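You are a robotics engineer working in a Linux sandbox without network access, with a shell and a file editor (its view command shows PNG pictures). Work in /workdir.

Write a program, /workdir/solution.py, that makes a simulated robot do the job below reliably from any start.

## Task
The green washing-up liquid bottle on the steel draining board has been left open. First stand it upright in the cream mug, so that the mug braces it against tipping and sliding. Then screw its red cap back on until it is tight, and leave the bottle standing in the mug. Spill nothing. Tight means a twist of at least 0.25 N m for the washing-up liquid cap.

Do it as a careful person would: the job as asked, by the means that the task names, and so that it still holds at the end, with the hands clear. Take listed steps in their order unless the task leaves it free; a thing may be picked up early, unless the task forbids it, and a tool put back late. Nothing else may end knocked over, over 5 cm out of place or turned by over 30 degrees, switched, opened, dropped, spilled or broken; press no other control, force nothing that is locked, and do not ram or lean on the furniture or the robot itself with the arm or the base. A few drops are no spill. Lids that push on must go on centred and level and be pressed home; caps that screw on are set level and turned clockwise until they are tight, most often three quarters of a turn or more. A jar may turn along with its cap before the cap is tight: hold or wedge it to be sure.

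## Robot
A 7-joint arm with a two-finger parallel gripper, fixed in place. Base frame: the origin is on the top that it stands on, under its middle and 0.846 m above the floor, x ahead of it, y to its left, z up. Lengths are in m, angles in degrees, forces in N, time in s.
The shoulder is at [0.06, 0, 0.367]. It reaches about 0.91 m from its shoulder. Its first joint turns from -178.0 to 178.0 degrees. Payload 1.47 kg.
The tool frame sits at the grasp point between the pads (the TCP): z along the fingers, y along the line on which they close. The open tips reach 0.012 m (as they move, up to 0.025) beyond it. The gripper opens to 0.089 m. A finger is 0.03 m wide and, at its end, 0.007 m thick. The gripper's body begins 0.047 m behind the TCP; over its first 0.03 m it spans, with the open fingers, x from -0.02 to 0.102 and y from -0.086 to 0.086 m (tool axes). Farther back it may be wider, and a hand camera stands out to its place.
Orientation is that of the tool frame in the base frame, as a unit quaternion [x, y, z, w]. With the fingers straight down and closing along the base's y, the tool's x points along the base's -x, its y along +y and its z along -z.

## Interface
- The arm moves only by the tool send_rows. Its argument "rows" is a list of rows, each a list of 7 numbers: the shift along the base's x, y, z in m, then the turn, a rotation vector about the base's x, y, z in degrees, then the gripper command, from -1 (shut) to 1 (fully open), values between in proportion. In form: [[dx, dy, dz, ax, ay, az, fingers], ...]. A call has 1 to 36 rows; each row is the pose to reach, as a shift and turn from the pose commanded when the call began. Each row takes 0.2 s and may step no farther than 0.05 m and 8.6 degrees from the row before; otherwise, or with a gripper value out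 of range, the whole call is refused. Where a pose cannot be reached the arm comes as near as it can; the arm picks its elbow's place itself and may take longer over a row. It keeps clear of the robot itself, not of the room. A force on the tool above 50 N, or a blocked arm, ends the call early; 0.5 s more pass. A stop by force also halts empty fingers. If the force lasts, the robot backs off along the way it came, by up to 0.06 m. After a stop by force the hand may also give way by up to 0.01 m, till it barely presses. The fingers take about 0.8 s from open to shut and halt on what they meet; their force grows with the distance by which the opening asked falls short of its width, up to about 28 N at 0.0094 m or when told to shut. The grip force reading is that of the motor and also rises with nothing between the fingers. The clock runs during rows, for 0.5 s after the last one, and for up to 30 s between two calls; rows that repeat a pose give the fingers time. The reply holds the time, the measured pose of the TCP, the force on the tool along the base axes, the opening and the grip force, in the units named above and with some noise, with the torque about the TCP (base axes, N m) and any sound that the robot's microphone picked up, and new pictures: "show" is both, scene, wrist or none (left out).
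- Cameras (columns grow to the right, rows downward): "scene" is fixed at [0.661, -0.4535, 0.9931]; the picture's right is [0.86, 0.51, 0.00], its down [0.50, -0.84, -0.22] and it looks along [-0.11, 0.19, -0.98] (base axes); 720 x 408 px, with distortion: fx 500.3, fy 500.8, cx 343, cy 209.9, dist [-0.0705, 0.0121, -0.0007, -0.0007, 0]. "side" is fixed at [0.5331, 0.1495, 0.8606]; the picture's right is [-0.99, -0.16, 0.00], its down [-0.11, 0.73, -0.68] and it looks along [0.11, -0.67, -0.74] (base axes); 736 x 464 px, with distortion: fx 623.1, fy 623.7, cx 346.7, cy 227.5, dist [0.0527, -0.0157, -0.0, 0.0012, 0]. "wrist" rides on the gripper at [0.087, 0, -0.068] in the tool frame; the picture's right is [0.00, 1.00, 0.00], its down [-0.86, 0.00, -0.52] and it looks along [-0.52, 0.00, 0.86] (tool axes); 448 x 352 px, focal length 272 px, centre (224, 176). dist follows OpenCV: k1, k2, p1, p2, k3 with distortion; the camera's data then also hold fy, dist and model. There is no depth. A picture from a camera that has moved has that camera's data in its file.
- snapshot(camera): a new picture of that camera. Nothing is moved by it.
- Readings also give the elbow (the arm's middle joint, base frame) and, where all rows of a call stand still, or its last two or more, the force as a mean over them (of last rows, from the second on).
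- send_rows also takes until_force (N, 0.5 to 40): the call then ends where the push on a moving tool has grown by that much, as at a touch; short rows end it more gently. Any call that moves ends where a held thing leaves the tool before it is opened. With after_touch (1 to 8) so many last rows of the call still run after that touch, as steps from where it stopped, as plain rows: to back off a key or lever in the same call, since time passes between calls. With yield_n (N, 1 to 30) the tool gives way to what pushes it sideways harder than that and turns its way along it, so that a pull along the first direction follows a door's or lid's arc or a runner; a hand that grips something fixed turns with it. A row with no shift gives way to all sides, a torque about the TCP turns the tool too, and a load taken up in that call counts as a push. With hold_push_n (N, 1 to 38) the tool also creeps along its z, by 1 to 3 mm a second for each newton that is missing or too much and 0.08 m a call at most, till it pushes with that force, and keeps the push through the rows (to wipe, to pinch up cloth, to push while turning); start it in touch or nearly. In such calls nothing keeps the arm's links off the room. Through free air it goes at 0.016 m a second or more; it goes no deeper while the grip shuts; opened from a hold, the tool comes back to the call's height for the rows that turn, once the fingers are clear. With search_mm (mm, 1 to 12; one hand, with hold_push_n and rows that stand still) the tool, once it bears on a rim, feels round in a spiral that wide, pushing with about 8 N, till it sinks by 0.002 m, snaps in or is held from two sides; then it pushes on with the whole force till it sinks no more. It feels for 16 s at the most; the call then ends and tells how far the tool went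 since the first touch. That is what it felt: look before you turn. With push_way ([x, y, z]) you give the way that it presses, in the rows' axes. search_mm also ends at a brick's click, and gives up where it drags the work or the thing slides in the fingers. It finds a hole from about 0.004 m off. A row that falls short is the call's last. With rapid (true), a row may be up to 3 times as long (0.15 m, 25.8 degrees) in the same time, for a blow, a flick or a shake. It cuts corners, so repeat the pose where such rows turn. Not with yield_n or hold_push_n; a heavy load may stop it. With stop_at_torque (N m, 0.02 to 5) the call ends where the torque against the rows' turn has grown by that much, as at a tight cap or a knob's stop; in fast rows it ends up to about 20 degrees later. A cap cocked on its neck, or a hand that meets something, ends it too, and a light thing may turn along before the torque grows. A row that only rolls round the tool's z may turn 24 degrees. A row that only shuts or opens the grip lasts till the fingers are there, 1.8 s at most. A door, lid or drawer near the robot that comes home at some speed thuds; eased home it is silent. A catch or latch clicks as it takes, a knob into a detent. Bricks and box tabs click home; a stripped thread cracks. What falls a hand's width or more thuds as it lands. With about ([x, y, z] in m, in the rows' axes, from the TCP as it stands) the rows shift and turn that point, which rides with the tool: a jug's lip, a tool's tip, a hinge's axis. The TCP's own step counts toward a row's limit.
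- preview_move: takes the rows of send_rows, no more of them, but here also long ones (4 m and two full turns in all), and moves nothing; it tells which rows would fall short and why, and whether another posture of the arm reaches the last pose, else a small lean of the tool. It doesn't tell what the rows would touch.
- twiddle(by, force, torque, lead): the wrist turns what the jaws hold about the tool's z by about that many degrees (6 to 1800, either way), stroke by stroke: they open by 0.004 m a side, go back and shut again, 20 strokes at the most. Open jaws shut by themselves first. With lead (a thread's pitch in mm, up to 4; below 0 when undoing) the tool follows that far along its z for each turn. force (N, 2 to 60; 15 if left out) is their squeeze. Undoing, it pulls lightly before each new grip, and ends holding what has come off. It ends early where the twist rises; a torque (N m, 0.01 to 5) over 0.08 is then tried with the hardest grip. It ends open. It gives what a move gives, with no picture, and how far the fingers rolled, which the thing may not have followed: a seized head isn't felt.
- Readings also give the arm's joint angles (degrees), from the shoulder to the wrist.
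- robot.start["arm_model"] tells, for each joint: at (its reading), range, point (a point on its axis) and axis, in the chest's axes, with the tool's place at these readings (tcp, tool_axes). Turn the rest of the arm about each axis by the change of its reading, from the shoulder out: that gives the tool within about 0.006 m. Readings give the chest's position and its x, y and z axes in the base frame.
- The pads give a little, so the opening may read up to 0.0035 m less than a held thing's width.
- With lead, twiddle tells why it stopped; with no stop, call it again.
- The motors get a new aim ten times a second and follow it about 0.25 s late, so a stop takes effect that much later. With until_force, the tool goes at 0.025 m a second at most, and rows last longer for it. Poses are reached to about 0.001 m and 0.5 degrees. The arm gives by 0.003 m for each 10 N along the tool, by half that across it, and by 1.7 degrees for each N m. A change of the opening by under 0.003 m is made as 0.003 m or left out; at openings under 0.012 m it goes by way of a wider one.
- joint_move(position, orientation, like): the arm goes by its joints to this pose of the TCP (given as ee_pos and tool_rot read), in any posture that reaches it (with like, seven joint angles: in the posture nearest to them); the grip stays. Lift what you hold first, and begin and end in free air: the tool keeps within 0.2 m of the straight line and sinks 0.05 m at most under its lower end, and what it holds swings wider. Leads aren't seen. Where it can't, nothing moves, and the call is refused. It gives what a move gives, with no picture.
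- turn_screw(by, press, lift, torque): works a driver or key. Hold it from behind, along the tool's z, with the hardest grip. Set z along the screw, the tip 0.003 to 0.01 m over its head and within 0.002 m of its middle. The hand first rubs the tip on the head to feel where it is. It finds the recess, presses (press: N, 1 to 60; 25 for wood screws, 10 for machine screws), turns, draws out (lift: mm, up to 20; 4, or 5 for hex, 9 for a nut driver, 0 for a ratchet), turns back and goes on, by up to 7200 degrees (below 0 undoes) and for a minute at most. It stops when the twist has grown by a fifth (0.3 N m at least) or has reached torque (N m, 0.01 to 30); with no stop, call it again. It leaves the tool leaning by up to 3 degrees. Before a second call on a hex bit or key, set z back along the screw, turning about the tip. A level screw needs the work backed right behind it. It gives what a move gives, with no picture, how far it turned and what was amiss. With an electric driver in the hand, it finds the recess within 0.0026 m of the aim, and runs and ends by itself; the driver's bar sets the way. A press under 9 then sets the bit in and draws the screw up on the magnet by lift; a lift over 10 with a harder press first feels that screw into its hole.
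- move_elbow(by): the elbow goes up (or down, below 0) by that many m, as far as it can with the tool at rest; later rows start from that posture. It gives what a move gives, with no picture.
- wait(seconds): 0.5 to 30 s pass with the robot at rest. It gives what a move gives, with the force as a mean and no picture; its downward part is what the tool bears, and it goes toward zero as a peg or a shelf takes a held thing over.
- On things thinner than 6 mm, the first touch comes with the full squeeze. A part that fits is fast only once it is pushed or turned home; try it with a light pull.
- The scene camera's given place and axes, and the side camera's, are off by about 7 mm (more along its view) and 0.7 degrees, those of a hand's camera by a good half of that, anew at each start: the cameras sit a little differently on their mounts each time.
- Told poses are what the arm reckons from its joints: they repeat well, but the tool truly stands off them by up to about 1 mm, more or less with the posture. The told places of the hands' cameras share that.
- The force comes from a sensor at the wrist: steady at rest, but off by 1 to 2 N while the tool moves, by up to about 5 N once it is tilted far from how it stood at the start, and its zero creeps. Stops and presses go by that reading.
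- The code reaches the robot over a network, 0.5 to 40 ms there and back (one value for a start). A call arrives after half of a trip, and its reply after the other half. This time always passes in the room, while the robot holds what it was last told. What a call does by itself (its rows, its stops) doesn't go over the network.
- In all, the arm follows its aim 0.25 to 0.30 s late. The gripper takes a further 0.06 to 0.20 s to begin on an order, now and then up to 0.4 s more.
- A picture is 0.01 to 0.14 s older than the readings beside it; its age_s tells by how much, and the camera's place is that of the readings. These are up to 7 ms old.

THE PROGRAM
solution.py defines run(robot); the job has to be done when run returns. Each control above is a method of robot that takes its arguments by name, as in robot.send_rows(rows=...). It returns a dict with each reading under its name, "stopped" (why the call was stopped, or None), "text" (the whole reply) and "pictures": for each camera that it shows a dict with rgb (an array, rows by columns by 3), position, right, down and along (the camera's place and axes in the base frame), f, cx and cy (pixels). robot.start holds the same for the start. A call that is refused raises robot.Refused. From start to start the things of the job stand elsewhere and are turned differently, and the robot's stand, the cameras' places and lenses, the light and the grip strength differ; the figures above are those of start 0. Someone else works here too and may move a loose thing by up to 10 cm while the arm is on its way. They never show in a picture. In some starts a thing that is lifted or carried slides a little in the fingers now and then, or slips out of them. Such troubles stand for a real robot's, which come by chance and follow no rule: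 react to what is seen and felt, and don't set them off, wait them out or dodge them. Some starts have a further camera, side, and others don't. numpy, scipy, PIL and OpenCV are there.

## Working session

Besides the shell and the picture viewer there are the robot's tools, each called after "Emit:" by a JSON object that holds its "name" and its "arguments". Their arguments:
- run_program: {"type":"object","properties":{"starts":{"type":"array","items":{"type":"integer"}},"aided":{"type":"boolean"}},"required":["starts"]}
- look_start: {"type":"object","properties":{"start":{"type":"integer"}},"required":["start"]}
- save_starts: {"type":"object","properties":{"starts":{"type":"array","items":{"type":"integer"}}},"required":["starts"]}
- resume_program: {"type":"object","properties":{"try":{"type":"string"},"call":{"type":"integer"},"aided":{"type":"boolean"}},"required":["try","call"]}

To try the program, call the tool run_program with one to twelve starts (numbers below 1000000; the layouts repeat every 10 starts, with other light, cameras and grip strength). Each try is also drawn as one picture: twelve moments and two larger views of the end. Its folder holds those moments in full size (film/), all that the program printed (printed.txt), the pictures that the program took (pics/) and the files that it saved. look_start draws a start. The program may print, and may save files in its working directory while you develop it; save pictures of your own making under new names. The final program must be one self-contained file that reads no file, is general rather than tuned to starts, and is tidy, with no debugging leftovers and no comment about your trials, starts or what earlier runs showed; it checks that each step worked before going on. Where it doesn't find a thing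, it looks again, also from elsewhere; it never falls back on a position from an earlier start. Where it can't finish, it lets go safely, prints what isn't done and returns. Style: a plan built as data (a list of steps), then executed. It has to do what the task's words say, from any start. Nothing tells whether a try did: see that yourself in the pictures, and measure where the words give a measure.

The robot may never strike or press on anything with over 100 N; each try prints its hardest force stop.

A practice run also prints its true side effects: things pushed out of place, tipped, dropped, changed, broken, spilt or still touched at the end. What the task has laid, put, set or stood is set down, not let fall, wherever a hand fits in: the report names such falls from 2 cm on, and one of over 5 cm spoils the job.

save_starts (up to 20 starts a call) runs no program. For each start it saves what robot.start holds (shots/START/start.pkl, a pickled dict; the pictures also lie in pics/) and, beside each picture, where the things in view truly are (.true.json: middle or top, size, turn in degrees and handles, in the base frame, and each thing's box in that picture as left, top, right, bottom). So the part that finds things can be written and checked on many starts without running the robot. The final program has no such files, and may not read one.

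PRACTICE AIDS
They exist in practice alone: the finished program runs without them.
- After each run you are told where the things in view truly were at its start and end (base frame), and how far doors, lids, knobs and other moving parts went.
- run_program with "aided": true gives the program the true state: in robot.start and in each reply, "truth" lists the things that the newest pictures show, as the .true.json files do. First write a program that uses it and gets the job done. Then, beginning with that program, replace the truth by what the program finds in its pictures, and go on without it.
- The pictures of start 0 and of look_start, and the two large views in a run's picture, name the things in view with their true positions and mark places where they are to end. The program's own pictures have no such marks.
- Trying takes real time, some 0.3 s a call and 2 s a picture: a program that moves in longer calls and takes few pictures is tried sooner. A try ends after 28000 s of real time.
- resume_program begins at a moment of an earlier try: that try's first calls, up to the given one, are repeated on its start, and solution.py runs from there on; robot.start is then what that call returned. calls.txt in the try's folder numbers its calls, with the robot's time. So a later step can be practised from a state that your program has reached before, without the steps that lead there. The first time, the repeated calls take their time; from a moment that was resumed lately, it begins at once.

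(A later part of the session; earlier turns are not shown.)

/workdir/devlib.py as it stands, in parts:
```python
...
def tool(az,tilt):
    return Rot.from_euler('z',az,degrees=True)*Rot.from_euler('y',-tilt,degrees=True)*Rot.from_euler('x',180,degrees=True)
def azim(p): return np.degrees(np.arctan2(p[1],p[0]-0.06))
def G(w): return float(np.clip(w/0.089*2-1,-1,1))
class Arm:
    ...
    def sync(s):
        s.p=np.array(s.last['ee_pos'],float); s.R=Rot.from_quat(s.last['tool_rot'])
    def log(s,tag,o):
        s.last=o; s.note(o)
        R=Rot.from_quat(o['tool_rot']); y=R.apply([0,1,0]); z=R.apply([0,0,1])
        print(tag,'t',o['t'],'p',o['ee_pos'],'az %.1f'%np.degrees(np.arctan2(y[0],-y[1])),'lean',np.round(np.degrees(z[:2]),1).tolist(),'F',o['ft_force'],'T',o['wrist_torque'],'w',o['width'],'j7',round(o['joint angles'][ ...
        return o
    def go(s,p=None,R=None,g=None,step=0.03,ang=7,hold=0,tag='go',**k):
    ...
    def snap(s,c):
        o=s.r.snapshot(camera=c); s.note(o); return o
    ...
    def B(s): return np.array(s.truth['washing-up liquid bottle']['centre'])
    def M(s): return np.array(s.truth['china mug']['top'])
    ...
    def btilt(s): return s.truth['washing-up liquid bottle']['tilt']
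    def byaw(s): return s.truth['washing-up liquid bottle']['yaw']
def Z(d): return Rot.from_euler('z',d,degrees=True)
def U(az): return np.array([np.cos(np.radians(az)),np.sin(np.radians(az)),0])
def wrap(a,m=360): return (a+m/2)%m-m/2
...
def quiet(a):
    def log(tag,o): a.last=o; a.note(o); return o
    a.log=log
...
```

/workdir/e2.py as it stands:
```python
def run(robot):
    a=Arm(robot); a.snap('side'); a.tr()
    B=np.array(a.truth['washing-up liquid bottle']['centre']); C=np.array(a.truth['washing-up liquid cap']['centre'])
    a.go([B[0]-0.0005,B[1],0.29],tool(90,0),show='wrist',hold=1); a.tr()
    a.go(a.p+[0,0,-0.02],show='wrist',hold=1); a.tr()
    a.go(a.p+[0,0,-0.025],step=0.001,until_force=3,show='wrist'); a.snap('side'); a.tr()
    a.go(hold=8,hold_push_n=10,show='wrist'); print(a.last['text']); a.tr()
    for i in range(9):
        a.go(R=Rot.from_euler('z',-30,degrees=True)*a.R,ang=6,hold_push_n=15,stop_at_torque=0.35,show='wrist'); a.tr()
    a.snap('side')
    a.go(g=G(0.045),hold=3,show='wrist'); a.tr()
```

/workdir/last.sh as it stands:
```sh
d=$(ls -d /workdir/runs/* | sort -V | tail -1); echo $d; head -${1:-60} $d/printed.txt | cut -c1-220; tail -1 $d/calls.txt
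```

Emit:
{"name": "resume_program", "arguments": {"try": "runs/013_start0", "call": 47, "aided": true}}

```text
start 0: the program ran to its end; ended at 149 s after 37 calls; force stops 0; side effects: none; picture: runs/019_start0/film.png
truly, at the start (base frame, m): washing-up liquid bottle middle [0.733, -0.46, 0.143], turned -173.0 degrees; china mug top [0.7, -0.247, 0.059], turned -152.0 degrees; mug middle [0.684, -0.256, 0.099], turned -152.0 degrees; washing-up liquid cap middle [0.594, -0.368, 0.06], turned 135.0 degrees
truly, at the end (base frame, m): washing-up liquid bottle middle [0.701, -0.247, 0.15], turned 163.0 degrees; china mug top [0.7, -0.248, 0.059], turned -152.0 degrees; washing-up liquid cap middle [0.701, -0.247, 0.237], turned 55.0 degrees; mug middle [0.684, -0.256, 0.099], turned -152.0 degrees
C [ 0.7   -0.246  0.237] byaw 163.0 az -21.025511909468847
0 0.003 z 0.2713 dp [-0.2  0.3 -0.1] F [-0.4 -0.2  3.8] contact [-9.8 -9.1] rot [ 0.02 -0.11  0.05] dq [ 0.1 -0.4 -0.1  0.7  0.  -0.6  0. ] 0 0.0141
0 0.01 z 0.271 dp [-0.3 -0.1 -0.4] F [-1.   0.  11.2] contact [-7.3 -4.8] rot [-0.01 -0.58  0.05] dq [ 0.2 -1.1 -0.1  2.1  0.  -1.7 -0.2] 0 0.0141
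0 0.018 z 0.2709 dp [-0.1  0.1 -0.5] F [-1.8 -0.  19.5] contact [-7.7 -2.2] rot [-0.04 -1.06  0.16] dq [ 0.4 -1.7 -0.1  3.3  0.  -2.7 -0.2] 0 0.0141
8 0.003 z 0.2731 dp [-0.1  0.5 -0.2] F [-0.6  0.   3.9] contact [0.7 1.3] rot [-0.23 -0.2  -0.01] dq [ 0.1 -0.2  0.   0.4 -0.1 -0.4  0.1] 0 0.0141
8 0.01 z 0.2729 dp [ 0.1  0.3 -0.4] F [-1.2  0.  10.7] contact [-8.7  2.4] rot [-0.16 -0.55 -0.03] dq [ 0.2 -0.5  0.   1.1  0.  -1.1  0. ] 0 0.0141
8 0.018 z 0.2728 dp [ 0.3  0.2 -0.5] F [-2.   0.1 19.1] contact [-9.3 -0.4] rot [-0.19 -1.02 -0.03] dq [ 0.2 -0.8  0.   1.7  0.  -1.8  0. ] 0 0.0141
15 0.003 z 0.2742 dp [-0.3 -0.1  0. ] F [-0.2  0.   3.5] contact [-7.5  8.5] rot [ 0.04 -0.41  0.11] dq [-0.1 -0.4  0.1  0.9  0.2 -0.9 -0.5] 0 0.0141
15 0.01 z 0.2739 dp [-0.2  0.2 -0.3] F [-1.1  0.  10.8] contact [-5.9 -0.4] rot [-0.01 -0.78  0.08] dq [ 0.  -0.6  0.1  1.4  0.2 -1.7 -0.5] 0 0.0141
15 0.018 z 0.2738 dp [ 0.5  0.2 -0.4] F [-2.3  0.3 19.2] contact [-6.8  0.1] rot [ 0.06 -1.23  0.21] dq [ 0.  -0.7  0.2  1.9  0.3 -2.4 -0.6] 0 0.0141
30 0.003 z 0.2752 dp [-0.7 -0.2 -0.1] F [ 0.3 -0.1  3.4] contact [ 4.5 -2.5] rot [ 0.25 -0.63  0.06] dq [-0.5 -0.3  0.5  0.6  0.7 -0.9 -0.5] 0 0.0141
30 0.01 z 0.2749 dp [-0.5 -0.5 -0.4] F [-0.8  0.  10.1] contact [ 1.4 -0.4] rot [ 0.22 -1.11  0.03] dq [-0.6 -0.3  0.7  1.1  0.9 -1.8 -0.8] 0 0.0141
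30 0.018 z 0.2748 dp [ 0.  -0.6 -0.5] F [-2.   0.3 18. ] contact [ 0.8 -0.3] rot [ 0.19 -1.71  0.12] dq [-0.8 -0.3  1.   1.4  1.2 -2.8 -1. ] 0 0.0141
45 0.003 z 0.2745 dp [-0.3  0.3  0.2] F [-0.1 -0.2  3.3] contact [ 9.3 -4.5] rot [ 0.22 -0.27  0.15] dq [-0.1  0.   0.2  0.3  0.  -0.6  0. ] 0 0.0141
45 0.01 z 0.2741 dp [ 0.3  0.8 -0.2] F [-1.4  0.  10.4] contact [ 5.6 -4.5] rot [ 0.19 -0.9   0.21] dq [-0.9  0.3  1.2  0.4  0.  -1.7 -0.2] 0 0.0141
45 0.018 z 0.2739 dp [ 0.3  0.6 -0.4] F [-2.2  0.2 17.7] contact [ 9.9 -0.9] rot [-0.09 -1.74  0.03] dq [-1.3  0.5  1.7  0.8 -0.1 -3.  -0.4] 0 0.0141
```

```bash
cd /workdir && cat >> devlib.py <<'EOF'
CORNER=np.array([-0.0145,0,0.0245])
def path(a,poses,g=None,hold=0,**k):
    if g is not None: a.g=g
    rows=[[*(p-a.p),*(R*a.R.inv()).as_rotvec(degrees=True),a.g] for p,R in poses]; rows+=[rows[-1]]*hold
    o=a.log('path',a.r.send_rows(rows=[[float(x) for x in r] for r in rows],**k)); a.p,a.R=poses[-1]
    if 'out of reach' in o['text']: print('OUT OF REACH')
    if o['stopped']: a.sync()
    return o
class Press:
    def __init__(s,a,tilt=30):
        s.a=a; s.tilt=tilt; s.off=np.zeros(3); s.Q=Rot.identity(); s.roll=0
    def zero(s):
        o=s.a.last; s.F0=np.array(o['mean force']); s.T0=np.array(o['wrist_torque'])
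    def want(s,az): return Rot.from_rotvec(U(az)*s.roll,degrees=True)*tool(az,s.tilt)
    def pose(s,P,az):
        R=s.Q*s.want(az); return P+s.off-R.apply(CORNER),R
    def state(s):
        o=s.a.last; R=Rot.from_quat(o['tool_rot']); c=R.apply(CORNER)
        F=np.array(o.get('mean force',o['ft_force']))-s.F0; T=np.array(o['wrist_torque'])-s.T0-np.cross(c,F)
        return np.array(o['ee_pos'])+c,R,F,T
    def adapt(s,P,az,N,gain=1):
        c,R,F,T=s.state(); dz=(N-F[2])/1000
        s.off[:2]+=gain*(P-c)[:2]; s.off+=-dz*(np.array([0,0,1])+0.22*U(azim(P)))
        s.Q=s.want(az)*R.inv()*s.Q
    def show(s,P,az,tag=''):
        a=s.a; c,R,F,T=s.state(); A=np.array([U(az),U(az+90),[0,0,1]]); t=a.truth; b=t['washing-up liquid bottle']; k=t['washing-up liquid cap']; m=t['china mug']
        h=c[2]-0.052; cp=c+np.array([-h*F[0]-T[1],T[0]-h*F[1],0])/max(F[2],1)-a.M()
        print(tag,'az %.0f'%az,'err',np.round(A@(c-P)*1000,1)[:2],'roll %.1f'%(A@(R*tool(az,s.tilt).inv()).as_rotvec(degrees=True))[0],'F',np.round(A@F,1),'T',np.round(A@T,2),'cop',np.round(A@cp*1000)[:2],'w',a.last['width'],'| B',np.round(A@(a.B()-a.M())*1000)[:2],b['yaw'],b['tilt'],'c-b',wrap(k['yaw']-b['yaw']),'g-c %.0f'%wrap(az-k['yaw']),'tip',np.round(A@(c-a.C())*1000)[:2],'M',m['yaw'],(a.last['stopped'] or '')[8:40])
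EOF
cat > e18.py <<'EOF'
def run(robot):
    a=Arm(robot); quiet(a); a.snap('wrist'); s=Press(a)
    C=a.C(); az=azim(C); az+=wrap(a.byaw()-az,180); m=-U(az); A=a.B()+0.022*m
    P=np.array([C[0],C[1],0.257])
    a.go(*s.pose(P,az),g=G(0.019),hold=3); s.zero()
    a.go(a.p+[0,0,-0.02],step=0.001,until_force=2); P[2]=s.state()[0][2]
    s.adapt(P,az,10); a.go(*s.pose(P,az),step=0.004,hold=2,show='wrist'); s.show(P,az)
    P=P+0.016*m
    for N in (15,25,35,36):
        if N>15: s.adapt(P,az,N)
        a.go(*s.pose(P,az),step=0.004,hold=2,show='wrist'); s.show(P,az)
    for i in range(12):
        s.adapt(P,az,36,0.7)
        P=A+Z(-5).apply(P-A); az-=5
        a.go(*s.pose(P,az),ang=5,hold=2,show='wrist'); s.show(P,az)
        if a.btilt()>9 or a.last['stopped']: return
EOF
cat devlib.py e18.py > solution.py
```

```text
(no output)
```

Emit:
{"name": "resume_program", "arguments": {"try": "runs/013_start0", "call": 47, "aided": true}}

```text
start 0: the program ran to its end; ended at 103 s after 9 calls; force stops 0; side effects: dish soap/cap is still touched; picture: runs/020_start0/film.png
truly, at the start (base frame, m): washing-up liquid bottle middle [0.733, -0.46, 0.143], turned -173.0 degrees; china mug top [0.7, -0.247, 0.059], turned -152.0 degrees; mug middle [0.684, -0.256, 0.099], turned -152.0 degrees; washing-up liquid cap middle [0.594, -0.368, 0.06], turned 135.0 degrees
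truly, at the end (base frame, m): washing-up liquid bottle middle [0.692, -0.245, 0.151], turned 158.0 degrees; china mug top [0.7, -0.247, 0.059], turned -152.0 degrees; washing-up liquid cap middle [0.686, -0.243, 0.238], turned 50.0 degrees; mug middle [0.684, -0.256, 0.099], turned -152.0 degrees
 az -17 err [-0.3 -0.3] roll -0.0 F [0.8 0.3 8.6] T [0.03 0.03 0.02] cop [-22.  -2.] w 0.0189 | B [-1.  1.] 163.0 0 c-b -108.0 g-c -72 tip [1. 0.] M -152.0 
 az -17 err [-0.3 -0.9] roll -0.1 F [ 0.3  0.3 10.9] T [-0.    0.02 -0.01] cop [-23.  -6.] w 0.0189 | B [-9.  1.] 163.0 5 c-b -108.0 g-c -72 tip [ 0. -0.] M -152.0 
 az -17 err [ 1.9 -0.4] roll 0.0 F [ 0.9  0.1 23.5] T [ 0.    0.01 -0.  ] cop [-22.  -0.] w 0.0192 | B [-8.  1.] 163.0 4 c-b -108.0 g-c -72 tip [ 0. -0.] M -152.0 
 az -17 err [0.  0.1] roll -0.1 F [ 1.2  0.2 34.4] T [-0.01  0.06  0.01] cop [-25.  -1.] w 0.0243 | B [-9.  1.] 163.0 5 c-b -108.0 g-c -72 tip [-0.  1.] M -152.0 
 az -17 err [ 0.5 -0.5] roll -0.0 F [ 1.3  0.2 36.4] T [-0.01  0.03 -0.01] cop [-24.  -1.] w 0.0173 | B [-9.  1.] 163.0 5 c-b -108.0 g-c -72 tip [0. 0.] M -152.0 in row 3: the arm was blocked; t
 az -22 err [1.8 0.2] roll -0.2 F [ 1.6  0.  36. ] T [-0.04  0.04 -0.01] cop [-24.  -2.] w 0.0173 | B [-8. -1.] 158.0 4 c-b -108.0 g-c -72 tip [-0.  1.] M -152.0 in row 4: the arm was blocked; t
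```

```bash
cd /workdir && cat > e19.py <<'EOF'
def run(robot):
    a=Arm(robot); quiet(a); a.snap('wrist'); s=Press(a)
    C=a.C(); az=azim(C); az+=wrap(a.byaw()-az,180); m=-U(az); A=a.B()+0.022*m
    P=np.array([C[0],C[1],0.257])
    a.go(*s.pose(P,az),g=G(0.019),hold=3); s.zero()
    a.go(a.p+[0,0,-0.02],step=0.001,until_force=2); P[2]=s.state()[0][2]
    def pr(tag):
        o=a.last; print(tag,o['t'],np.round(s.state()[2],1),'err',np.round((s.state()[0]-P)*1000,1),o['width'],o['grip_force'],o['stopped'])
    for d in (10,20,25,28,31,33,34,35,36,37,38,39,40,41,42):
        s.off=-d/1000*(np.array([0,0,1])+0.22*U(azim(P)))
        a.go(*s.pose(P,az),step=0.004,hold=2); pr(d)
        if a.last['stopped']: break
    s.off*=0; a.go(*s.pose(P,az),hold=3); pr('rest')
    way=-(np.array([0,0,1])+0.22*U(azim(P))); way/=np.linalg.norm(way)
    for n in (30,38,38):
        a.go(hold=15,hold_push_n=n,push_way=way.tolist()); pr(n)
    print(a.last['text'])
EOF
cat devlib.py e19.py > solution.py
```

```text
(no output)
```

Emit:
{"name": "resume_program", "arguments": {"try": "runs/013_start0", "call": 47, "aided": true}}

```text
start 0: the program ran to its end; ended at 120 s after 17 calls; force stops 0; side effects: dish soap/cap is still touched; picture: runs/021_start0/film.png
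truly, at the start (base frame, m): washing-up liquid bottle middle [0.733, -0.46, 0.143], turned -173.0 degrees; china mug top [0.7, -0.247, 0.059], turned -152.0 degrees; mug middle [0.684, -0.256, 0.099], turned -152.0 degrees; washing-up liquid cap middle [0.594, -0.368, 0.06], turned 135.0 degrees
truly, at the end (base frame, m): washing-up liquid bottle middle [0.702, -0.248, 0.15], turned 163.0 degrees; china mug top [0.7, -0.248, 0.059], turned -152.0 degrees; washing-up liquid cap middle [0.704, -0.249, 0.238], turned 55.0 degrees; mug middle [0.684, -0.256, 0.099], turned -152.0 degrees
10 93.2 [0.3 0.3 9.6] err [ 0.1 -0.3 -0.5] 0.0189 0.1 None
20 94.8 [ 0.1  0.6 18.6] err [ 0.3 -0.4 -0.8] 0.0192 0.3 None
25 96.2 [-0.4  0.9 23.4] err [ 0.6 -0.8 -0.9] 0.0192 1.1 None
28 97.4 [-0.2  0.8 26. ] err [ 0.5 -0.6 -0.9] 0.0195 2.0 None
31 98.5 [-0.9  1.  29. ] err [ 1.  -0.6 -1. ] 0.0195 1.7 None
33 99.7 [-0.5  0.8 30.9] err [ 0.8 -0.6 -1. ] 0.0195 1.7 None
34 100.9 [-0.8  0.9 31.9] err [ 1.  -0.9 -1. ] 0.02 2.3 None
35 102.3 [-1.   0.9 32.9] err [ 1.5 -1.  -1. ] 0.0195 4.6 None
36 104.1 [-0.9  1.  33.7] err [ 1.1 -0.9 -1. ] 0.0179 2.0 None
37 105.8 [-1.4  1.1 34.8] err [ 1.8 -0.8  0. ] 0.0168 0.1 stopped in row 3: the arm was blocked; the commanded pose is now the measured one
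rest 107.1 [0.3 0.1 2.7] err [ 0.3 -0.6 -0. ] 0.0168 0.0 None
30 110.9 [-1.1  0.8 25.6] err [ 1.9 -1.3 -0.8] 0.0179 2.6 None
38 115.2 [-1.9  1.4 38. ] err [ 2.6 -1.  -0.3] 0.0168 0.0 stopped in row 16: the arm was blocked; the commanded pose is now the measured one
38 119.5 [-2.3  1.5 31.4] err [ 4.9 -2.5  0. ] 0.0168 0.1 stopped in row 16: the arm was blocked; the commanded pose is now the measured one
t: 119.5
ee_pos: [0.7021, -0.2476, 0.2753]
tool_rot: [0.939, -0.142, 0.309, 0.047]
ft_force: [-0.9, 0.2, 3.9]
mean force: [-2.74, 1.39, 31.76]
wrist_torque: [0.01, -0.05, 0.01]
width: 0.0168
grip_force: 0.1
joint angles: [-12.6, 26.8, -8.2, 105.7, 21.9, 12.1, -21.5]
elbow: [0.2331, -0.0461, 0.6048]
joints allow a turn about the tool's z of: [220.0, -210.0]
chest position: [-0.0001, 0.0001, 0.3671]
chest axes: [[1.0, 0.0, 0.0001], [0.0, 1.0, 0.0], [-0.0001, 0.0, 1.0]]
stops so far: 3
stopped in row 16: the arm was blocked; the commanded pose is now the measured one
```

```bash
cd /workdir && cat > e18.py <<'EOF'
def run(robot):
    a=Arm(robot); quiet(a); a.snap('wrist'); s=Press(a)
    C=a.C(); az=azim(C); az+=wrap(a.byaw()-az,180); m=-U(az); A=a.B()+0.022*m
    P=np.array([C[0],C[1],0.257])
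    a.go(*s.pose(P,az),g=G(0.019),hold=3); s.zero()
    a.go(a.p+[0,0,-0.02],step=0.001,until_force=2); P[2]=s.state()[0][2]
    s.adapt(P,az,10); a.go(*s.pose(P,az),step=0.004,hold=2,show='wrist'); s.show(P,az)
    P=P+0.016*m
    for N in (15,25,27):
        if N>15: s.adapt(P,az,N)
        a.go(*s.pose(P,az),step=0.004,hold=2,show='wrist'); s.show(P,az)
    for i in range(14):
        s.adapt(P,az,27,0.7)
        P=A+Z(-5).apply(P-A); az-=5
        a.go(*s.pose(P,az),ang=6,hold=2,show='wrist'); s.show(P,az)
        if a.btilt()>9 or a.last['stopped']: return
EOF
cat devlib.py e18.py > solution.py
```

```text
(no output)
```

Emit:
{"name": "resume_program", "arguments": {"try": "runs/013_start0", "call": 47, "aided": true}}

```text
start 0: the program ran to its end; ended at 115 s after 21 calls; force stops 0; side effects: dish soap/cap is still touched; picture: runs/022_start0/film.png
truly, at the start (base frame, m): washing-up liquid bottle middle [0.733, -0.46, 0.143], turned -173.0 degrees; china mug top [0.7, -0.247, 0.059], turned -152.0 degrees; mug middle [0.684, -0.256, 0.099], turned -152.0 degrees; washing-up liquid cap middle [0.594, -0.368, 0.06], turned 135.0 degrees
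truly, at the end (base frame, m): washing-up liquid bottle middle [0.683, -0.251, 0.151], turned 128.0 degrees; washing-up liquid cap middle [0.675, -0.249, 0.238], turned 15.0 degrees; mug middle [0.684, -0.256, 0.099], turned -152.0 degrees
8.0 g-c -72 tip [ 0. -0.] M -152.0 
 az -17 err [-0.  -0.3] roll 0.2 F [ 0.9  0.2 27. ] T [0.02 0.02 0.02] cop [-24.   0.] w 0.0195 | B [-9.  1.] 163.0 5 c-b -108.0 g-c -72 tip [0. 1.] M -152.0 
 az -22 err [1.  0.4] roll -0.2 F [ 1.1 -0.  26.5] T [-0.03  0.03  0.02] cop [-24.  -2.] w 0.0195 | B [-8. -1.] 158.0 5 c-b -108.0 g-c -72 tip [0. 0.] M -152.0 
 az -27 err [-0.2 -0.5] roll 0.0 F [ 0.9 -0.2 27.1] T [-0.03  0.01  0.01] cop [-23.  -3.] w 0.0195 | B [-9. -4.] 153.0 5 c-b -108.0 g-c -72 tip [1. 1.] M -152.0 
 az -32 err [0.3 0.5] roll 0.1 F [ 1.1 -0.3 27.7] T [-0.08  0.01  0.01] cop [-24.  -5.] w 0.0195 | B [-8. -5.] 148.0 5 c-b -108.0 g-c -72 tip [0. 1.] M -152.0 
 az -37 err [-0.3  0.1] roll -0.1 F [ 1.  -0.  27.3] T [-0.03  0.02  0.02] cop [-23.  -7.] w 0.0195 | B [-8. -7.] 143.0 5 c-b -108.0 g-c -72 tip [0. 0.] M -152.0 
 az -42 err [-0.2  0. ] roll 0.3 F [ 1.  -0.4 27.8] T [-0.06  0.02  0.03] cop [-22.  -8.] w 0.0195 | B [-8. -9.] 138.0 5 c-b -108.0 g-c -72 tip [-0.  1.] M -152.0 
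 az -47 err [-0.1  0.2] roll -0.2 F [ 1.   0.1 27.1] T [-0.03 -0.    0.02] cop [-21. -12.] w 0.0195 | B [ -7. -10.] 133.0 5 c-b -107.0 g-c -73 tip [1. 1.] M -152.0 
 az -52 err [-0.4  0.1] roll 0.2 F [ 0.9  0.2 27.9] T [-0.03  0.01  0.12] cop [-21. -14.] w 0.02 | B [ -7. -11.] 132.0 5 c-b -111.0 g-c -73 tip [0. 0.] M -152.0 
 az -57 err [-0.3  0.4] roll -0.1 F [ 1.   0.9 26.9] T [ 0.03  0.02 -0.01] cop [-21. -18.] w 0.0168 | B [ -6. -13.] 132.0 5 c-b -113.0 g-c -76 tip [-1.  2.] M -152.0 
 az -62 err [-0.   0.4] roll 0.0 F [ 0.7  0.8 27.1] T [-0.01 -0.01  0.08] cop [-16. -20.] w 0.0176 | B [ -4. -14.] 131.0 5 c-b -113.0 g-c -80 tip [-1.  3.] M -152.0 
 az -67 err [-0.4 -0.7] roll -0.1 F [ 0.5  0.9 27.5] T [ 0.01 -0.    0.1 ] cop [-14. -23.] w 0.0179 | B [ -3. -15.] 130.0 5 c-b -112.0 g-c -85 tip [-2.  3.] M -152.0 
 az -72 err [-0.2 -0.5] roll -0.4 F [ 0.7  1.1 26.6] T [-0.01  0.01  0.06] cop [-14. -26.] w 0.0179 | B [ -2. -15.] 130.0 5 c-b -113.0 g-c -89 tip [-3.  3.] M -152.0 
 az -77 err [ 0.7 -0.5] roll -0.2 F [ 0.5  0.8 26.8] T [-0.07 -0.02  0.08] cop [-10. -27.] w 0.0179 | B [  0. -16.] 129.0 5 c-b -112.0 g-c -94 tip [-3.  4.] M -152.0 
 az -82 err [-0.2 -0.4] roll 0.0 F [ 0.9  0.3 27.3] T [-0.12  0.    0.07] cop [-12. -27.] w 0.0179 | B [  1. -16.] 129.0 5 c-b -113.0 g-c -98 tip [-3.  3.] M -152.0 
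 az -87 err [ 0.6 -1. ] roll -0.4 F [ 0.7  0.1 27.5] T [-0.15 -0.03  0.05] cop [ -7. -28.] w 0.0179 | B [  2. -17.] 128.0 6 c-b -113.0 g-c -102 tip [-3.  3.] M -152.0
```

```bash
cd /workdir && python3 - <<'EOF'
s=open('devlib.py').read()
s=s.replace("def __init__(s,a,tilt=30):\n        s.a=a;","def __init__(s,a,tilt=30,spin=0,corner=CORNER):\n        s.spin=spin; s.corner=np.array(corner); s.a=a;")
s=s.replace("*tool(az,s.tilt)\n","*tool(az,s.tilt)*Z(s.spin)\n").replace("R.apply(CORNER)","R.apply(s.corner)").replace("(R*tool(az,s.tilt).inv())","(R*(tool(az,s.tilt)*Z(s.spin)).inv())")
open('devlib.py','w').write(s)
e=open('e18.py').read()
e=e.replace("Press(a)","Press(a,30,-90,[0,-0.006,0.0245])").replace("g=G(0.019)","g=-1").replace("for i in range(14):","for i in range(9):").replace("P=A+Z(-5).apply(P-A); az-=5","d=14 if i<2 else 5; P=A+Z(-d).apply(P-A); az-=d")
open('e20.py','w').write(e)
open('e21.py','w').write(e.replace("[0,-0.006,0.0245]","[0,0.0445,0.012]").replace("g=-1","g=1"))
EOF
cat devlib.py e20.py > solution.py
```

```text
(no output)
```

Emit:
{"name": "resume_program", "arguments": {"try": "runs/013_start0", "call": 47, "aided": true}}

```text
start 0: the program ran to its end; ended at 109 s after 16 calls; force stops 0; side effects: dish soap/cap is still touched; picture: runs/023_start0/film.png
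truly, at the start (base frame, m): washing-up liquid bottle middle [0.733, -0.46, 0.143], turned -173.0 degrees; china mug top [0.7, -0.247, 0.059], turned -152.0 degrees; mug middle [0.684, -0.256, 0.099], turned -152.0 degrees; washing-up liquid cap middle [0.594, -0.368, 0.06], turned 135.0 degrees
truly, at the end (base frame, m): washing-up liquid bottle middle [0.687, -0.253, 0.151], turned 130.0 degrees; china mug top [0.7, -0.248, 0.059], turned -152.0 degrees; washing-up liquid cap middle [0.681, -0.252, 0.238], turned 17.0 degrees; mug middle [0.684, -0.256, 0.099], turned -152.0 degrees
 az -17 err [ 0.6 -0.7] roll 0.4 F [-0.2  0.1  7.9] T [0.01 0.01 0.01] cop [4. 0.] w 0.0 | B [-0.  1.] 163.0 0 c-b -107.0 g-c -73 tip [ 1. -1.] M -152.0 
 az -17 err [ 0.8 -1. ] roll 0.4 F [ 0.4 -0.   9.5] T [-0.02  0.02 -0.01] cop [-25.  -2.] w 0.0 | B [-9.  1.] 163.0 5 c-b -107.0 g-c -73 tip [ 0. -0.] M -152.0 
 az -17 err [2.1 0.2] roll -0.2 F [ 1.1  0.1 22.7] T [ 0.   -0.02 -0.01] cop [-23.  -0.] w 0.0 | B [-8.  1.] 163.0 4 c-b -108.0 g-c -72 tip [1. 0.] M -152.0 
 az -17 err [ 0.2 -0.1] roll 0.1 F [ 1.1 -0.2 26.7] T [-0.03 -0.03 -0.01] cop [-22.   1.] w 0.0 | B [-9.  1.] 163.0 5 c-b -108.0 g-c -72 tip [ 0. -0.] M -152.0 
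 az -31 err [-0.1  0.4] roll -0.3 F [ 1.2  0.  26.9] T [-0.02 -0.07 -0.  ] cop [-22.  -5.] w 0.0 | B [-9. -4.] 149.0 5 c-b -108.0 g-c -72 tip [ 0. -0.] M -152.0 
 az -45 err [0.3 0. ] roll 0.1 F [ 1.5  0.1 28.2] T [-0.03 -0.05  0.02] cop [-22. -11.] w 0.0 | B [ -7. -10.] 135.0 5 c-b -108.0 g-c -72 tip [0. 0.] M -152.0 
 az -50 err [-0.6  0.8] roll -0.1 F [ 1.2  0.4 27.9] T [ 0.01 -0.05  0.08] cop [-21. -12.] w 0.0 | B [ -8. -11.] 132.0 5 c-b -109.0 g-c -73 tip [ 0. -0.] M -152.0 
 az -55 err [0.2 0.4] roll 0.0 F [ 1.1  0.8 27.2] T [ 0.13 -0.06  0.12] cop [-18. -13.] w 0.0 | B [ -6. -12.] 132.0 5 c-b -113.0 g-c -74 tip [-1.  0.] M -152.0 
 az -60 err [-0.5  0.6] roll 0.1 F [ 1.2  1.2 27.4] T [ 0.2  -0.06  0.12] cop [-18. -15.] w 0.0 | B [ -5. -12.] 131.0 4 c-b -113.0 g-c -78 tip [-1. -0.] M -152.0 
 az -65 err [0.5 0.6] roll -0.0 F [ 1.   1.6 26.4] T [ 0.21 -0.08  0.08] cop [-14. -19.] w 0.0 | B [ -3. -13.] 131.0 4 c-b -113.0 g-c -83 tip [-2.  0.] M -152.0 
 az -70 err [0.2 0.1] roll -0.0 F [ 1.1  2.1 27.7] T [ 0.28 -0.07  0.08] cop [-14. -21.] w 0.0 | B [ -1. -14.] 130.0 4 c-b -112.0 g-c -88 tip [-4.  0.] M -152.0 
 az -75 err [-0.9 -0.3] roll 0.1 F [ 1.   2.3 27.1] T [ 0.3  -0.07  0.06] cop [-13. -24.] w 0.0 | B [  0. -14.] 130.0 4 c-b -113.0 g-c -92 tip [-5.  0.] M -152.0 
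 az -80 err [ 1.1 -0.3] roll -0.0 F [ 0.7  2.4 27. ] T [ 0.31 -0.1   0.05] cop [ -6. -25.] w 0.0 | B [  3. -14.] 130.0 4 c-b -113.0 g-c -97 tip [-5. -0.] M -152.0
```

```bash
cd /workdir && cat devlib.py e21.py > solution.py
```

```text
(no output)
```

Emit:
{"name": "resume_program", "arguments": {"try": "runs/013_start0", "call": 47, "aided": true}}

```text
start 0: the program ran to its end; ended at 109 s after 16 calls; force stops 0; side effects: dish soap/cap is still touched; picture: runs/024_start0/film.png
truly, at the start (base frame, m): washing-up liquid bottle middle [0.733, -0.46, 0.143], turned -173.0 degrees; china mug top [0.7, -0.247, 0.059], turned -152.0 degrees; mug middle [0.684, -0.256, 0.099], turned -152.0 degrees; washing-up liquid cap middle [0.594, -0.368, 0.06], turned 135.0 degrees
truly, at the end (base frame, m): washing-up liquid bottle middle [0.687, -0.253, 0.151], turned 131.0 degrees; washing-up liquid cap middle [0.682, -0.252, 0.238], turned 18.0 degrees; mug middle [0.684, -0.256, 0.099], turned -152.0 degrees
 az -17 err [-0.4 -0.9] roll 0.2 F [0.8 0.1 7.3] T [-0.   -0.04  0.01] cop [-16.  -3.] w 0.0888 | B [-1.  1.] 162.0 0 c-b -107.0 g-c -72 tip [0. 0.] M -152.0 
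 az -17 err [-0.2 -0.5] roll 0.3 F [ 0.5 -0.1  9.2] T [-0.   -0.03  0.01] cop [-23.   3.] w 0.0893 | B [-9.  1.] 162.0 5 c-b -107.0 g-c -72 tip [0. 0.] M -152.0 
 az -17 err [1.3 0.7] roll -0.4 F [ 1.1  0.3 21.8] T [ 0.06 -0.05  0.01] cop [-22.   2.] w 0.0893 | B [-9.  1.] 163.0 5 c-b -108.0 g-c -72 tip [0. 0.] M -152.0 
 az -17 err [ 0.5 -1. ] roll 0.1 F [ 1.2  0.2 26.6] T [ 0.06 -0.07  0.  ] cop [-22.   1.] w 0.0893 | B [-9.  1.] 163.0 5 c-b -108.0 g-c -72 tip [-0.  0.] M -152.0 
 az -31 err [ 0.2 -0.1] roll 0.1 F [ 1.2 -0.2 26.4] T [ 0.   -0.07  0.02] cop [-22.  -3.] w 0.0893 | B [-9. -5.] 149.0 5 c-b -108.0 g-c -72 tip [0. 0.] M -152.0 
 az -45 err [0.5 1.4] roll -0.4 F [ 1.5  0.2 29.4] T [ 0.04 -0.06  0.01] cop [-22.  -8.] w 0.0893 | B [ -7. -10.] 135.0 5 c-b -108.0 g-c -72 tip [-0.  1.] M -152.0 
 az -50 err [-0.5  0.9] roll 0.1 F [ 1.4  0.4 27.7] T [ 0.03 -0.07  0.07] cop [-21. -12.] w 0.0893 | B [ -7. -11.] 132.0 5 c-b -110.0 g-c -72 tip [0. 0.] M -152.0 
 az -55 err [-0.1  0.7] roll 0.0 F [ 1.1  1.4 27.5] T [ 0.25 -0.07  0.1 ] cop [-18. -13.] w 0.0893 | B [ -6. -12.] 131.0 5 c-b -112.0 g-c -74 tip [-1.  1.] M -152.0 
 az -60 err [-0.9  1.3] roll -0.1 F [ 1.2  1.9 27.1] T [ 0.32 -0.09  0.05] cop [-18. -14.] w 0.0893 | B [ -5. -12.] 131.0 4 c-b -113.0 g-c -78 tip [-2.  1.] M -152.0 
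 az -65 err [ 0.5 -0.1] roll 0.2 F [ 1.1  2.4 27.5] T [ 0.38 -0.06  0.02] cop [-15. -19.] w 0.0893 | B [ -3. -13.] 131.0 4 c-b -113.0 g-c -83 tip [-2.  1.] M -152.0 
 az -70 err [-0.1 -0.2] roll -0.4 F [ 1.2  2.8 27.7] T [ 0.41 -0.08  0.01] cop [-15. -22.] w 0.0893 | B [ -1. -14.] 131.0 4 c-b -113.0 g-c -88 tip [-4.  0.] M -152.0 
 az -75 err [-0.2 -0.9] roll -0.3 F [ 0.8  2.7 26.8] T [ 0.4  -0.06 -0.01] cop [-11. -24.] w 0.0893 | B [  0. -14.] 131.0 4 c-b -113.0 g-c -93 tip [-5. -0.] M -152.0 
 az -80 err [ 0.7 -0.3] roll -0.2 F [ 0.8  3.  28. ] T [ 0.41 -0.05 -0.01] cop [ -9. -26.] w 0.0893 | B [  3. -14.] 131.0 3 c-b -113.0 g-c -98 tip [-6. -1.] M -152.0
```

```bash
cd /workdir && cat >> devlib.py <<'EOF'
def RV(ax,d): return Rot.from_rotvec(np.array(ax,float)/np.linalg.norm(ax)*d,degrees=True)
class Edge:
    corner=np.array([0,-0.0045,0.0245])
    def __init__(s,a,P,az,tilt=30):
        s.a=a; s.P=np.array(P,float); s.R=tool(az,tilt)*Z(-90); s.off=np.zeros(3); s.Q=Rot.identity()
    def zero(s):
        o=s.a.last; s.F0=np.array(o['mean force']); s.T0=np.array(o['wrist_torque'])
    def pose(s,extra=0):
        R=s.Q*s.R; return s.P+s.off+s.way()*extra/1000-R.apply(s.corner),R
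    def way(s): return -(np.array([0,0,1])+0.27*U(azim(s.P)))
    def axes(s):
        v=s.R.apply([1,0,0]); u=np.cross(v,[0,0,1]); u/=np.linalg.norm(u); return np.array([u,np.cross([0,0,1],u),[0,0,1]])
    def state(s):
        o=s.a.last; R=Rot.from_quat(o['tool_rot']); c=R.apply(s.corner)
        F=np.array(o.get('mean force',o['ft_force']))-s.F0; T=np.array(o['wrist_torque'])-s.T0-np.cross(c,F)
        return np.array(o['ee_pos'])+c,R,F,T
    def adapt(s,N,gain=0.7):
        c,R,F,T=s.state()
        s.off[:2]+=gain*(s.P-c)[:2]; s.off+=(N-F[2])/1000*s.way()
        s.Q=Rot.from_rotvec(gain*(s.R*R.inv()).as_rotvec())*s.Q
    def go(s,**k): s.a.go(*s.pose(),step=0.004,ang=6,hold=2,show='wrist',**k); s.show()
    def show(s,tag=''):
        a=s.a; c,R,F,T=s.state(); A=s.axes(); t=a.truth; b=t['washing-up liquid bottle']; k=t['washing-up liquid cap']; m=t['china mug']; az=np.degrees(np.arctan2(A[0,1],A[0,0]))
        h=c[2]-0.052; cp=c+np.array([-h*F[0]-T[1],T[0]-h*F[1],0])/max(F[2],1)-a.M()
        print(tag,a.last['t'],'az %.0f'%az,'err',np.round(A@(c-s.P)*1000,1)[:2],'F',np.round(A@F,1),'T',np.round(A@T,2),'cop',np.round(A@cp*1000)[:2],'| B',np.round(A@(a.B()-a.M())*1000)[:2],b['yaw'],b['tilt'],'c-b',wrap(k['yaw']-b['yaw']),'g-c %.0f'%wrap(az-k['yaw']),'tip',np.round(A@(c-a.C())*1000)[:2],'M',t['mug']['yaw'],(a.last['stopped'] or '')[8:40])
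EOF
cat > e22.py <<'EOF'
def run(robot):
    a=Arm(robot); quiet(a); a.snap('wrist')
    C=a.C(); az=azim(C); az+=wrap(a.byaw()-az,180); m=-U(az); A=a.B()+0.022*m
    s=Edge(a,[C[0],C[1],0.257],az)
    a.go(*s.pose(),g=-1,hold=3); s.zero()
    a.go(a.p+[0,0,-0.02],step=0.001,until_force=2); s.P[2]=s.state()[0][2]
    s.adapt(10); s.go()
    d=0.012; s.P+=d*m; n=np.array([0,0,0.186])+d*m
    for N in (15,27,31):
        s.adapt(N,0.7*(N>15)); s.go()
    for i in range(12):
        s.adapt(31); t=18 if i==0 else 4
        s.P=A+Z(-t).apply(s.P-A); s.R=Z(-t)*s.R; n=Z(-t).apply(n); s.go()
        if s.state()[3][2]>0.05: break
    for i in range(9):
        s.adapt(31); u=s.axes()[0]; tx=s.state()[3]@u
        s.R=RV(u,np.clip(tx/0.2,-0.7,0.7))*RV(n,-3)*s.R; s.go()
        if a.btilt()>9 or a.last['stopped']: return
    poses=[s.pose(6),s.pose(12)]
    for i in range(5): s.R=RV(n,-2)*s.R; poses.append(s.pose(12))
    poses+=[s.pose(12),s.pose(6),s.pose(0)]
    path(a,poses,hold=2,show='wrist'); s.show()
EOF
cat devlib.py e22.py > solution.py
```

```text
(no output)
```

Emit:
{"name": "resume_program", "arguments": {"try": "runs/013_start0", "call": 47, "aided": true}}

```text
start 0: the program ran to its end; ended at 117 s after 22 calls; force stops 0; side effects: dish soap/cap is still touched; picture: runs/025_start0/film.png
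truly, at the start (base frame, m): washing-up liquid bottle middle [0.733, -0.46, 0.143], turned -173.0 degrees; china mug top [0.7, -0.247, 0.059], turned -152.0 degrees; mug middle [0.684, -0.256, 0.099], turned -152.0 degrees; washing-up liquid cap middle [0.594, -0.368, 0.06], turned 135.0 degrees
truly, at the end (base frame, m): washing-up liquid bottle middle [0.688, -0.252, 0.151], turned 122.0 degrees; china mug top [0.7, -0.248, 0.059], turned -153.0 degrees; washing-up liquid cap middle [0.685, -0.25, 0.238], turned 0.0 degrees; mug middle [0.684, -0.256, 0.099], turned -153.0 degrees
.  -1.] | B [-6.  0.] 163.0 3 c-b -108.0 g-c -72 tip [0. 0.] M -152.0 
 96.7 az -17 err [0.7 0.2] F [ 1.8  0.1 30.2] T [ 0.01 -0.   -0.02] cop [-23.   1.] | B [-7.  1.] 163.0 3 c-b -108.0 g-c -72 tip [0. 1.] M -152.0 
 98.5 az -35 err [0.5 0.3] F [ 2.1 -0.1 32. ] T [-0.05 -0.   -0.01] cop [-24.  -7.] | B [-6. -7.] 145.0 3 c-b -108.0 g-c -72 tip [0. 1.] M -152.0 
 99.7 az -39 err [ 0.2 -0.1] F [ 2.1  0.2 31.4] T [-0.02 -0.01 -0.02] cop [-24.  -9.] | B [-6. -9.] 141.0 3 c-b -108.0 g-c -72 tip [1. 1.] M -152.0 
 100.9 az -43 err [0.2 0.9] F [ 2.3  0.2 31.5] T [-0.    0.02  0.01] cop [-25.  -9.] | B [-5. -9.] 138.0 3 c-b -108.0 g-c -73 tip [1. 1.] M -152.0 
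 102.1 az -47 err [-0.4 -0.4] F [ 2.1  0.5 31.3] T [ 0.06  0.01 -0.  ] cop [-23. -12.] | B [ -5. -11.] 134.0 3 c-b -109.0 g-c -72 tip [0. 0.] M -152.0 
 103.3 az -51 err [-0.3  0. ] F [ 1.7  0.8 31.5] T [ 0.03 -0.01  0.13] cop [-20. -15.] | B [ -5. -11.] 132.0 3 c-b -111.0 g-c -72 tip [0. 0.] M -152.0 
 104.5 az -54 err [-0.7 -0.2] F [ 1.6  0.7 31.3] T [ 0.07 -0.04  0.13] cop [-19. -14.] | B [ -5. -11.] 132.0 4 c-b -113.0 g-c -73 tip [0. 1.] M -152.0 
 105.7 az -57 err [-0.1 -0.3] F [ 1.7  0.5 31.1] T [ 0.01 -0.03  0.12] cop [-18. -15.] | B [ -4. -12.] 131.0 3 c-b -115.0 g-c -73 tip [-0.  0.] M -152.0 
 106.9 az -60 err [0.9 0.5] F [ 1.8  0.7 31.6] T [-0.03 -0.04  0.14] cop [-17. -17.] | B [ -3. -11.] 130.0 3 c-b -116.0 g-c -74 tip [-0.  0.] M -152.0 
 108.1 az -63 err [ 0.6 -0.8] F [ 1.8  0.8 30.9] T [ 0.03 -0.04  0.11] cop [-17. -18.] | B [ -2. -13.] 129.0 3 c-b -116.0 g-c -76 tip [-1.  0.] M -152.0 
 109.3 az -66 err [-0.5 -0.3] F [ 2.   0.6 31.1] T [-0.01 -0.03  0.14] cop [-19. -17.] | B [ -2. -12.] 128.0 3 c-b -116.0 g-c -78 tip [-1.  0.] M -152.0 
 110.5 az -69 err [-0.2 -0.3] F [ 1.8  0.6 31.5] T [-0.04 -0.05  0.16] cop [-16. -19.] | B [ -2. -12.] 128.0 3 c-b -117.0 g-c -80 tip [-2.  1.] M -152.0 
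 111.7 az -72 err [-0.   0.2] F [ 2.   0.9 31.7] T [-0.1  -0.03  0.1 ] cop [-16. -23.] | B [ -1. -12.] 127.0 3 c-b -117.0 g-c -82 tip [-2. -0.] M -153.0 
 112.9 az -75 err [0.1 0.4] F [ 1.7  1.1 30.2] T [-0.05 -0.04  0.13] cop [-14. -23.] | B [ -0. -12.] 126.0 2 c-b -117.0 g-c -84 tip [-2.  0.] M -153.0 
 114.1 az -78 err [ 0.1 -0.1] F [ 1.8  1.4 31.7] T [ 0.   -0.03  0.13] cop [-13. -23.] | B [  1. -13.] 125.0 2 c-b -117.0 g-c -86 tip [-2.  1.] M -153.0 
 117.1 az -88 err [ 0.4 -0.4] F [ 1.6  2.1 31.2] T [ 0.05 -0.05  0.1 ] cop [ -9. -26.] | B [  4. -12.] 122.0 2 c-b -122.0 g-c -88 tip [-2. -0.] M -153.0
```

```bash
cd /workdir && cat >> devlib.py <<'EOF'
def adjust(a,az2,shift,tilt=30):
    a.snap('wrist'); C=a.C(); M=a.M(); r=azim(M); turn=wrap(az2-a.byaw(),180); az=r-turn/2
    grip=np.array([-0.008,0,0.0150]); R=tool(az,tilt)
    a.go(C+[0,0,0.03]-R.apply(grip),R,g=G(0.045)); a.go(C-R.apply(grip),step=0.01,hold=1); a.go(g=-1,hold=2)
    a.go(a.p+[0,0,0.004],hold=1); R=tool(az+turn,tilt); Q=np.r_[M[:2],C[2]+0.004]+shift*U(az2)
    a.go(Q-R.apply(grip),R,hold=1); a.go(a.p+[0,0,-0.008],step=0.001,until_force=2); a.go(g=G(0.045),hold=3); a.go(a.p+[0,0,0.04],show='wrist')
    print('adjusted',np.round((a.B()-a.M())[:2]*1000),a.byaw(),az2,a.btilt())
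def tighten(a,d=0.012,extra=14,rate=6,target=0.30,tilt=30,N=29):
    C=a.C(); az=azim(C); az+=wrap(a.byaw()-az,180); m=-U(az); A=a.B()+0.022*m
    s=Edge(a,[C[0],C[1],0.257],az,tilt); show=s.show; s.show=lambda:0
    a.go(*s.pose(),g=-1,hold=3); s.zero()
    a.go(a.p+[0,0,-0.02],step=0.001,until_force=2); s.P[2]=s.state()[0][2]
    s.adapt(10); s.go()
    s.P+=d*m; n=np.array([0,0,0.186])+d*m
    for f in (15,N-2,N):
        s.adapt(f,0.7*(f>15)); s.go()
    show('leant')
    for i in range(12):
        s.adapt(N); t=14 if i==0 else 4
        s.P=A+Z(-t).apply(s.P-A); s.R=Z(-t)*s.R; n=Z(-t).apply(n); s.go()
        if s.state()[3][2]>0.05: break
    show('jam %.1f'%(-1000*s.off[2]))
    s.adapt(N); u=s.axes()[0]; s.R=RV(u,np.clip(s.state()[3]@u/0.2,-0.7,0.7))*s.R; s.go(); show('bal')
    poses=[s.pose(extra/2),s.pose(extra),s.pose(extra)]
    for i in range(int(30/rate)): s.R=RV(n,-rate)*s.R; poses.append(s.pose(extra))
    poses+=[s.pose(extra),s.pose(extra/2),s.pose(0)]
    path(a,poses,hold=2,show='wrist',stop_at_torque=float(target-s.state()[3][2])); show('burst'); print(a.last['stopped'])
    s.off*=0; s.Q=Rot.identity()
    if not a.last['stopped']: a.go(*s.pose(),step=0.005)
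    a.go(a.p+[0,0,0.03],step=0.003,show='wrist')
EOF
cat > e23.py <<'EOF'
def run(robot):
    a=Arm(robot); quiet(a); a.snap('wrist')
    for shift,target in ((0.003,0.30),(0.003,0.36),(0.0,0.33),(0.005,0.33)):
        adjust(a,azim(a.M())+28,shift); tighten(a,target=target)
EOF
cat devlib.py e23.py > solution.py
```

```text
(no output)
```

Emit:
{"name": "resume_program", "arguments": {"try": "runs/013_start0", "call": 47, "aided": true}}

```text
start 0: the program ran to its end; ended at 237 s after 85 calls; force stops 0; side effects: none; picture: runs/026_start0/film.png
truly, at the start (base frame, m): washing-up liquid bottle middle [0.733, -0.46, 0.143], turned -173.0 degrees; china mug top [0.7, -0.247, 0.059], turned -152.0 degrees; mug middle [0.684, -0.256, 0.099], turned -152.0 degrees; washing-up liquid cap middle [0.594, -0.368, 0.06], turned 135.0 degrees
truly, at the end (base frame, m): washing-up liquid bottle middle [0.699, -0.255, 0.15], turned 160.0 degrees; china mug top [0.701, -0.247, 0.059], turned -152.0 degrees; washing-up liquid cap middle [0.699, -0.255, 0.237], turned 39.0 degrees; mug middle [0.685, -0.256, 0.099], turned -152.0 degrees
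by the
stopped in row 6: the torque grew by the amount asked; the commanded pose is now the measured one
adjusted [3. 0.] -174.0 6.81865049973376 0
leant 149.3 az 6 err [ 0.1 -0.4] F [ 1.6  0.2 29.4] T [ 0.07 -0.05 -0.  ] cop [-18.   0.] | B [-3.  0.] -174.0 3 c-b -119.0 g-c -61 tip [-1. -2.] M -152.0 
jam 32.2 152.1 az -12 err [-0.2  0.1] F [ 1.7 -0.  28.8] T [ 0.05 -0.05  0.1 ] cop [-18.  -4.] | B [-2. -6.] 169.0 3 c-b -120.0 g-c -61 tip [-1. -1.] M -152.0 
bal 153.2 az -12 err [ 0.1 -0.4] F [ 1.7 -0.3 28.8] T [ 0.   -0.04  0.02] cop [-18.  -5.] | B [-2. -6.] 168.0 3 c-b -119.0 g-c -61 tip [-1. -1.] M -152.0 
burst 155.9 az -42 err [3.  0.8] F [0.7 0.2 2.4] T [-0.05  0.02  0.01] cop [-64. -43.] | B [ 1. -7.] 158.0 2 c-b -120.0 g-c -80 tip [ 1. -0.] M -152.0 in row 7: the torque grew by the
stopped in row 7: the torque grew by the amount asked; the commanded pose is now the measured one
adjusted [0. 1.] -174.0 6.81865049973376 0
leant 187.2 az 6 err [ 0.4 -0.4] F [ 1.6  0.3 28.8] T [ 0.09  0.   -0.  ] cop [-22.   2.] | B [-6.  2.] -173.0 3 c-b -120.0 g-c -61 tip [-1. -1.] M -152.0 
jam 31.8 193.5 az -24 err [ 0.4 -0.1] F [ 1.9 -0.3 28.7] T [-0.01  0.01  0.1 ] cop [-22.  -8.] | B [ -4. -10.] 157.0 3 c-b -120.0 g-c -61 tip [-0. -1.] M -152.0 
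bal 194.7 az -24 err [ 0.4 -0.4] F [ 2.1 -0.2 29.4] T [-0.   -0.    0.04] cop [-23.  -9.] | B [ -4. -10.] 157.0 3 c-b -120.0 g-c -61 tip [-0. -1.] M -152.0 
burst 196.3 az -54 err [0.3 2.9] F [-0.1  1.2  2.7] T [-0.14 -0.03 -0.07] cop [  17. -150.] | B [ 1. -9.] 161.0 2 c-b -122.0 g-c -93 tip [ 0. -2.] M -152.0 in row 5: the torque grew by the
stopped in row 5: the torque grew by the amount asked; the commanded pose is now the measured one
adjusted [2. 0.] -172.0 6.81865049973376 0
leant 227.0 az 8 err [ 0.4 -0.6] F [ 1.5  0.4 28.5] T [ 0.08 -0.01 -0.01] cop [-19.  -1.] | B [-4. -0.] -172.0 4 c-b -121.0 g-c -59 tip [-0. -0.] M -152.0 
jam 31.9 231.0 az -14 err [0.  0.9] F [ 1.7  0.3 29.2] T [ 0.04 -0.02  0.08] cop [-19.  -7.] | B [-2. -7.] 168.0 3 c-b -121.0 g-c -61 tip [-1.  0.] M -152.0 
bal 232.2 az -14 err [ 0.2 -0.6] F [ 1.9  0.4 28. ] T [ 0.04 -0.03  0.01] cop [-20.  -9.] | B [-3. -8.] 168.0 3 c-b -121.0 g-c -61 tip [-1. -0.] M -152.0 
burst 234.0 az -44 err [2.2 1.4] F [0.2 0.5 2.6] T [-0.07 -0.07 -0.02] cop [ 10. -75.] | B [ 1. -9.] 161.0 2 c-b -122.0 g-c -83 tip [-0. -0.] M -152.0 in row 6: the torque grew by the
stopped in row 6: the torque grew by the amount asked; the commanded pose is now the measured one
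```

```bash
cd /workdir && ./last.sh 12
```

```text
/workdir/runs/026_start0
adjusted [ 3. -1.] -174.0 6.896528399359674 0
leant 112.5 az 6 err [ 0.4 -0.4] F [ 1.6  0.6 29.5] T [ 0.11 -0.02 -0.01] cop [-19.  -2.] | B [-3. -2.] -174.0 4 c-b -108.0 g-c -72 tip [-1. -1.] M -152.0 
jam 31.4 115.3 az -12 err [0.5 0.2] F [ 1.8  0.2 28.1] T [ 0.06 -0.03  0.06] cop [-19.  -6.] | B [-2. -6.] 170.0 3 c-b -110.0 g-c -72 tip [-1. -0.] M -152.0 
bal 116.5 az -12 err [-0.3  0.1] F [ 1.8  0.3 29.2] T [ 0.09 -0.03  0.02] cop [-19.  -6.] | B [-3. -7.] 170.0 3 c-b -110.0 g-c -72 tip [-0. -0.] M -152.0 
burst 118.3 az -42 err [1.9 0.8] F [0.1 0.7 2.8] T [-0.05 -0.04 -0.03] cop [  1. -76.] | B [ 1. -6.] 172.0 3 c-b -119.0 g-c -95 tip [-0. -0.] M -152.0 in row 6: the torque grew by the
stopped in row 6: the torque grew by the amount asked; the commanded pose is now the measured one
adjusted [3. 0.] -174.0 6.81865049973376 0
leant 149.3 az 6 err [ 0.1 -0.4] F [ 1.6  0.2 29.4] T [ 0.07 -0.05 -0.  ] cop [-18.   0.] | B [-3.  0.] -174.0 3 c-b -119.0 g-c -61 tip [-1. -2.] M -152.0 
jam 32.2 152.1 az -12 err [-0.2  0.1] F [ 1.7 -0.  28.8] T [ 0.05 -0.05  0.1 ] cop [-18.  -4.] | B [-2. -6.] 169.0 3 c-b -120.0 g-c -61 tip [-1. -1.] M -152.0 
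bal 153.2 az -12 err [ 0.1 -0.4] F [ 1.7 -0.3 28.8] T [ 0.   -0.04  0.02] cop [-18.  -5.] | B [-2. -6.] 168.0 3 c-b -119.0 g-c -61 tip [-1. -1.] M -152.0 
burst 155.9 az -42 err [3.  0.8] F [0.7 0.2 2.4] T [-0.05  0.02  0.01] cop [-64. -43.] | B [ 1. -7.] 158.0 2 c-b -120.0 g-c -80 tip [ 1. -0.] M -152.0 in row 7: the torque grew by the
stopped in row 7: the torque grew by the amount asked; the commanded pose is now the measured one
132 236.8 s send_rows
```

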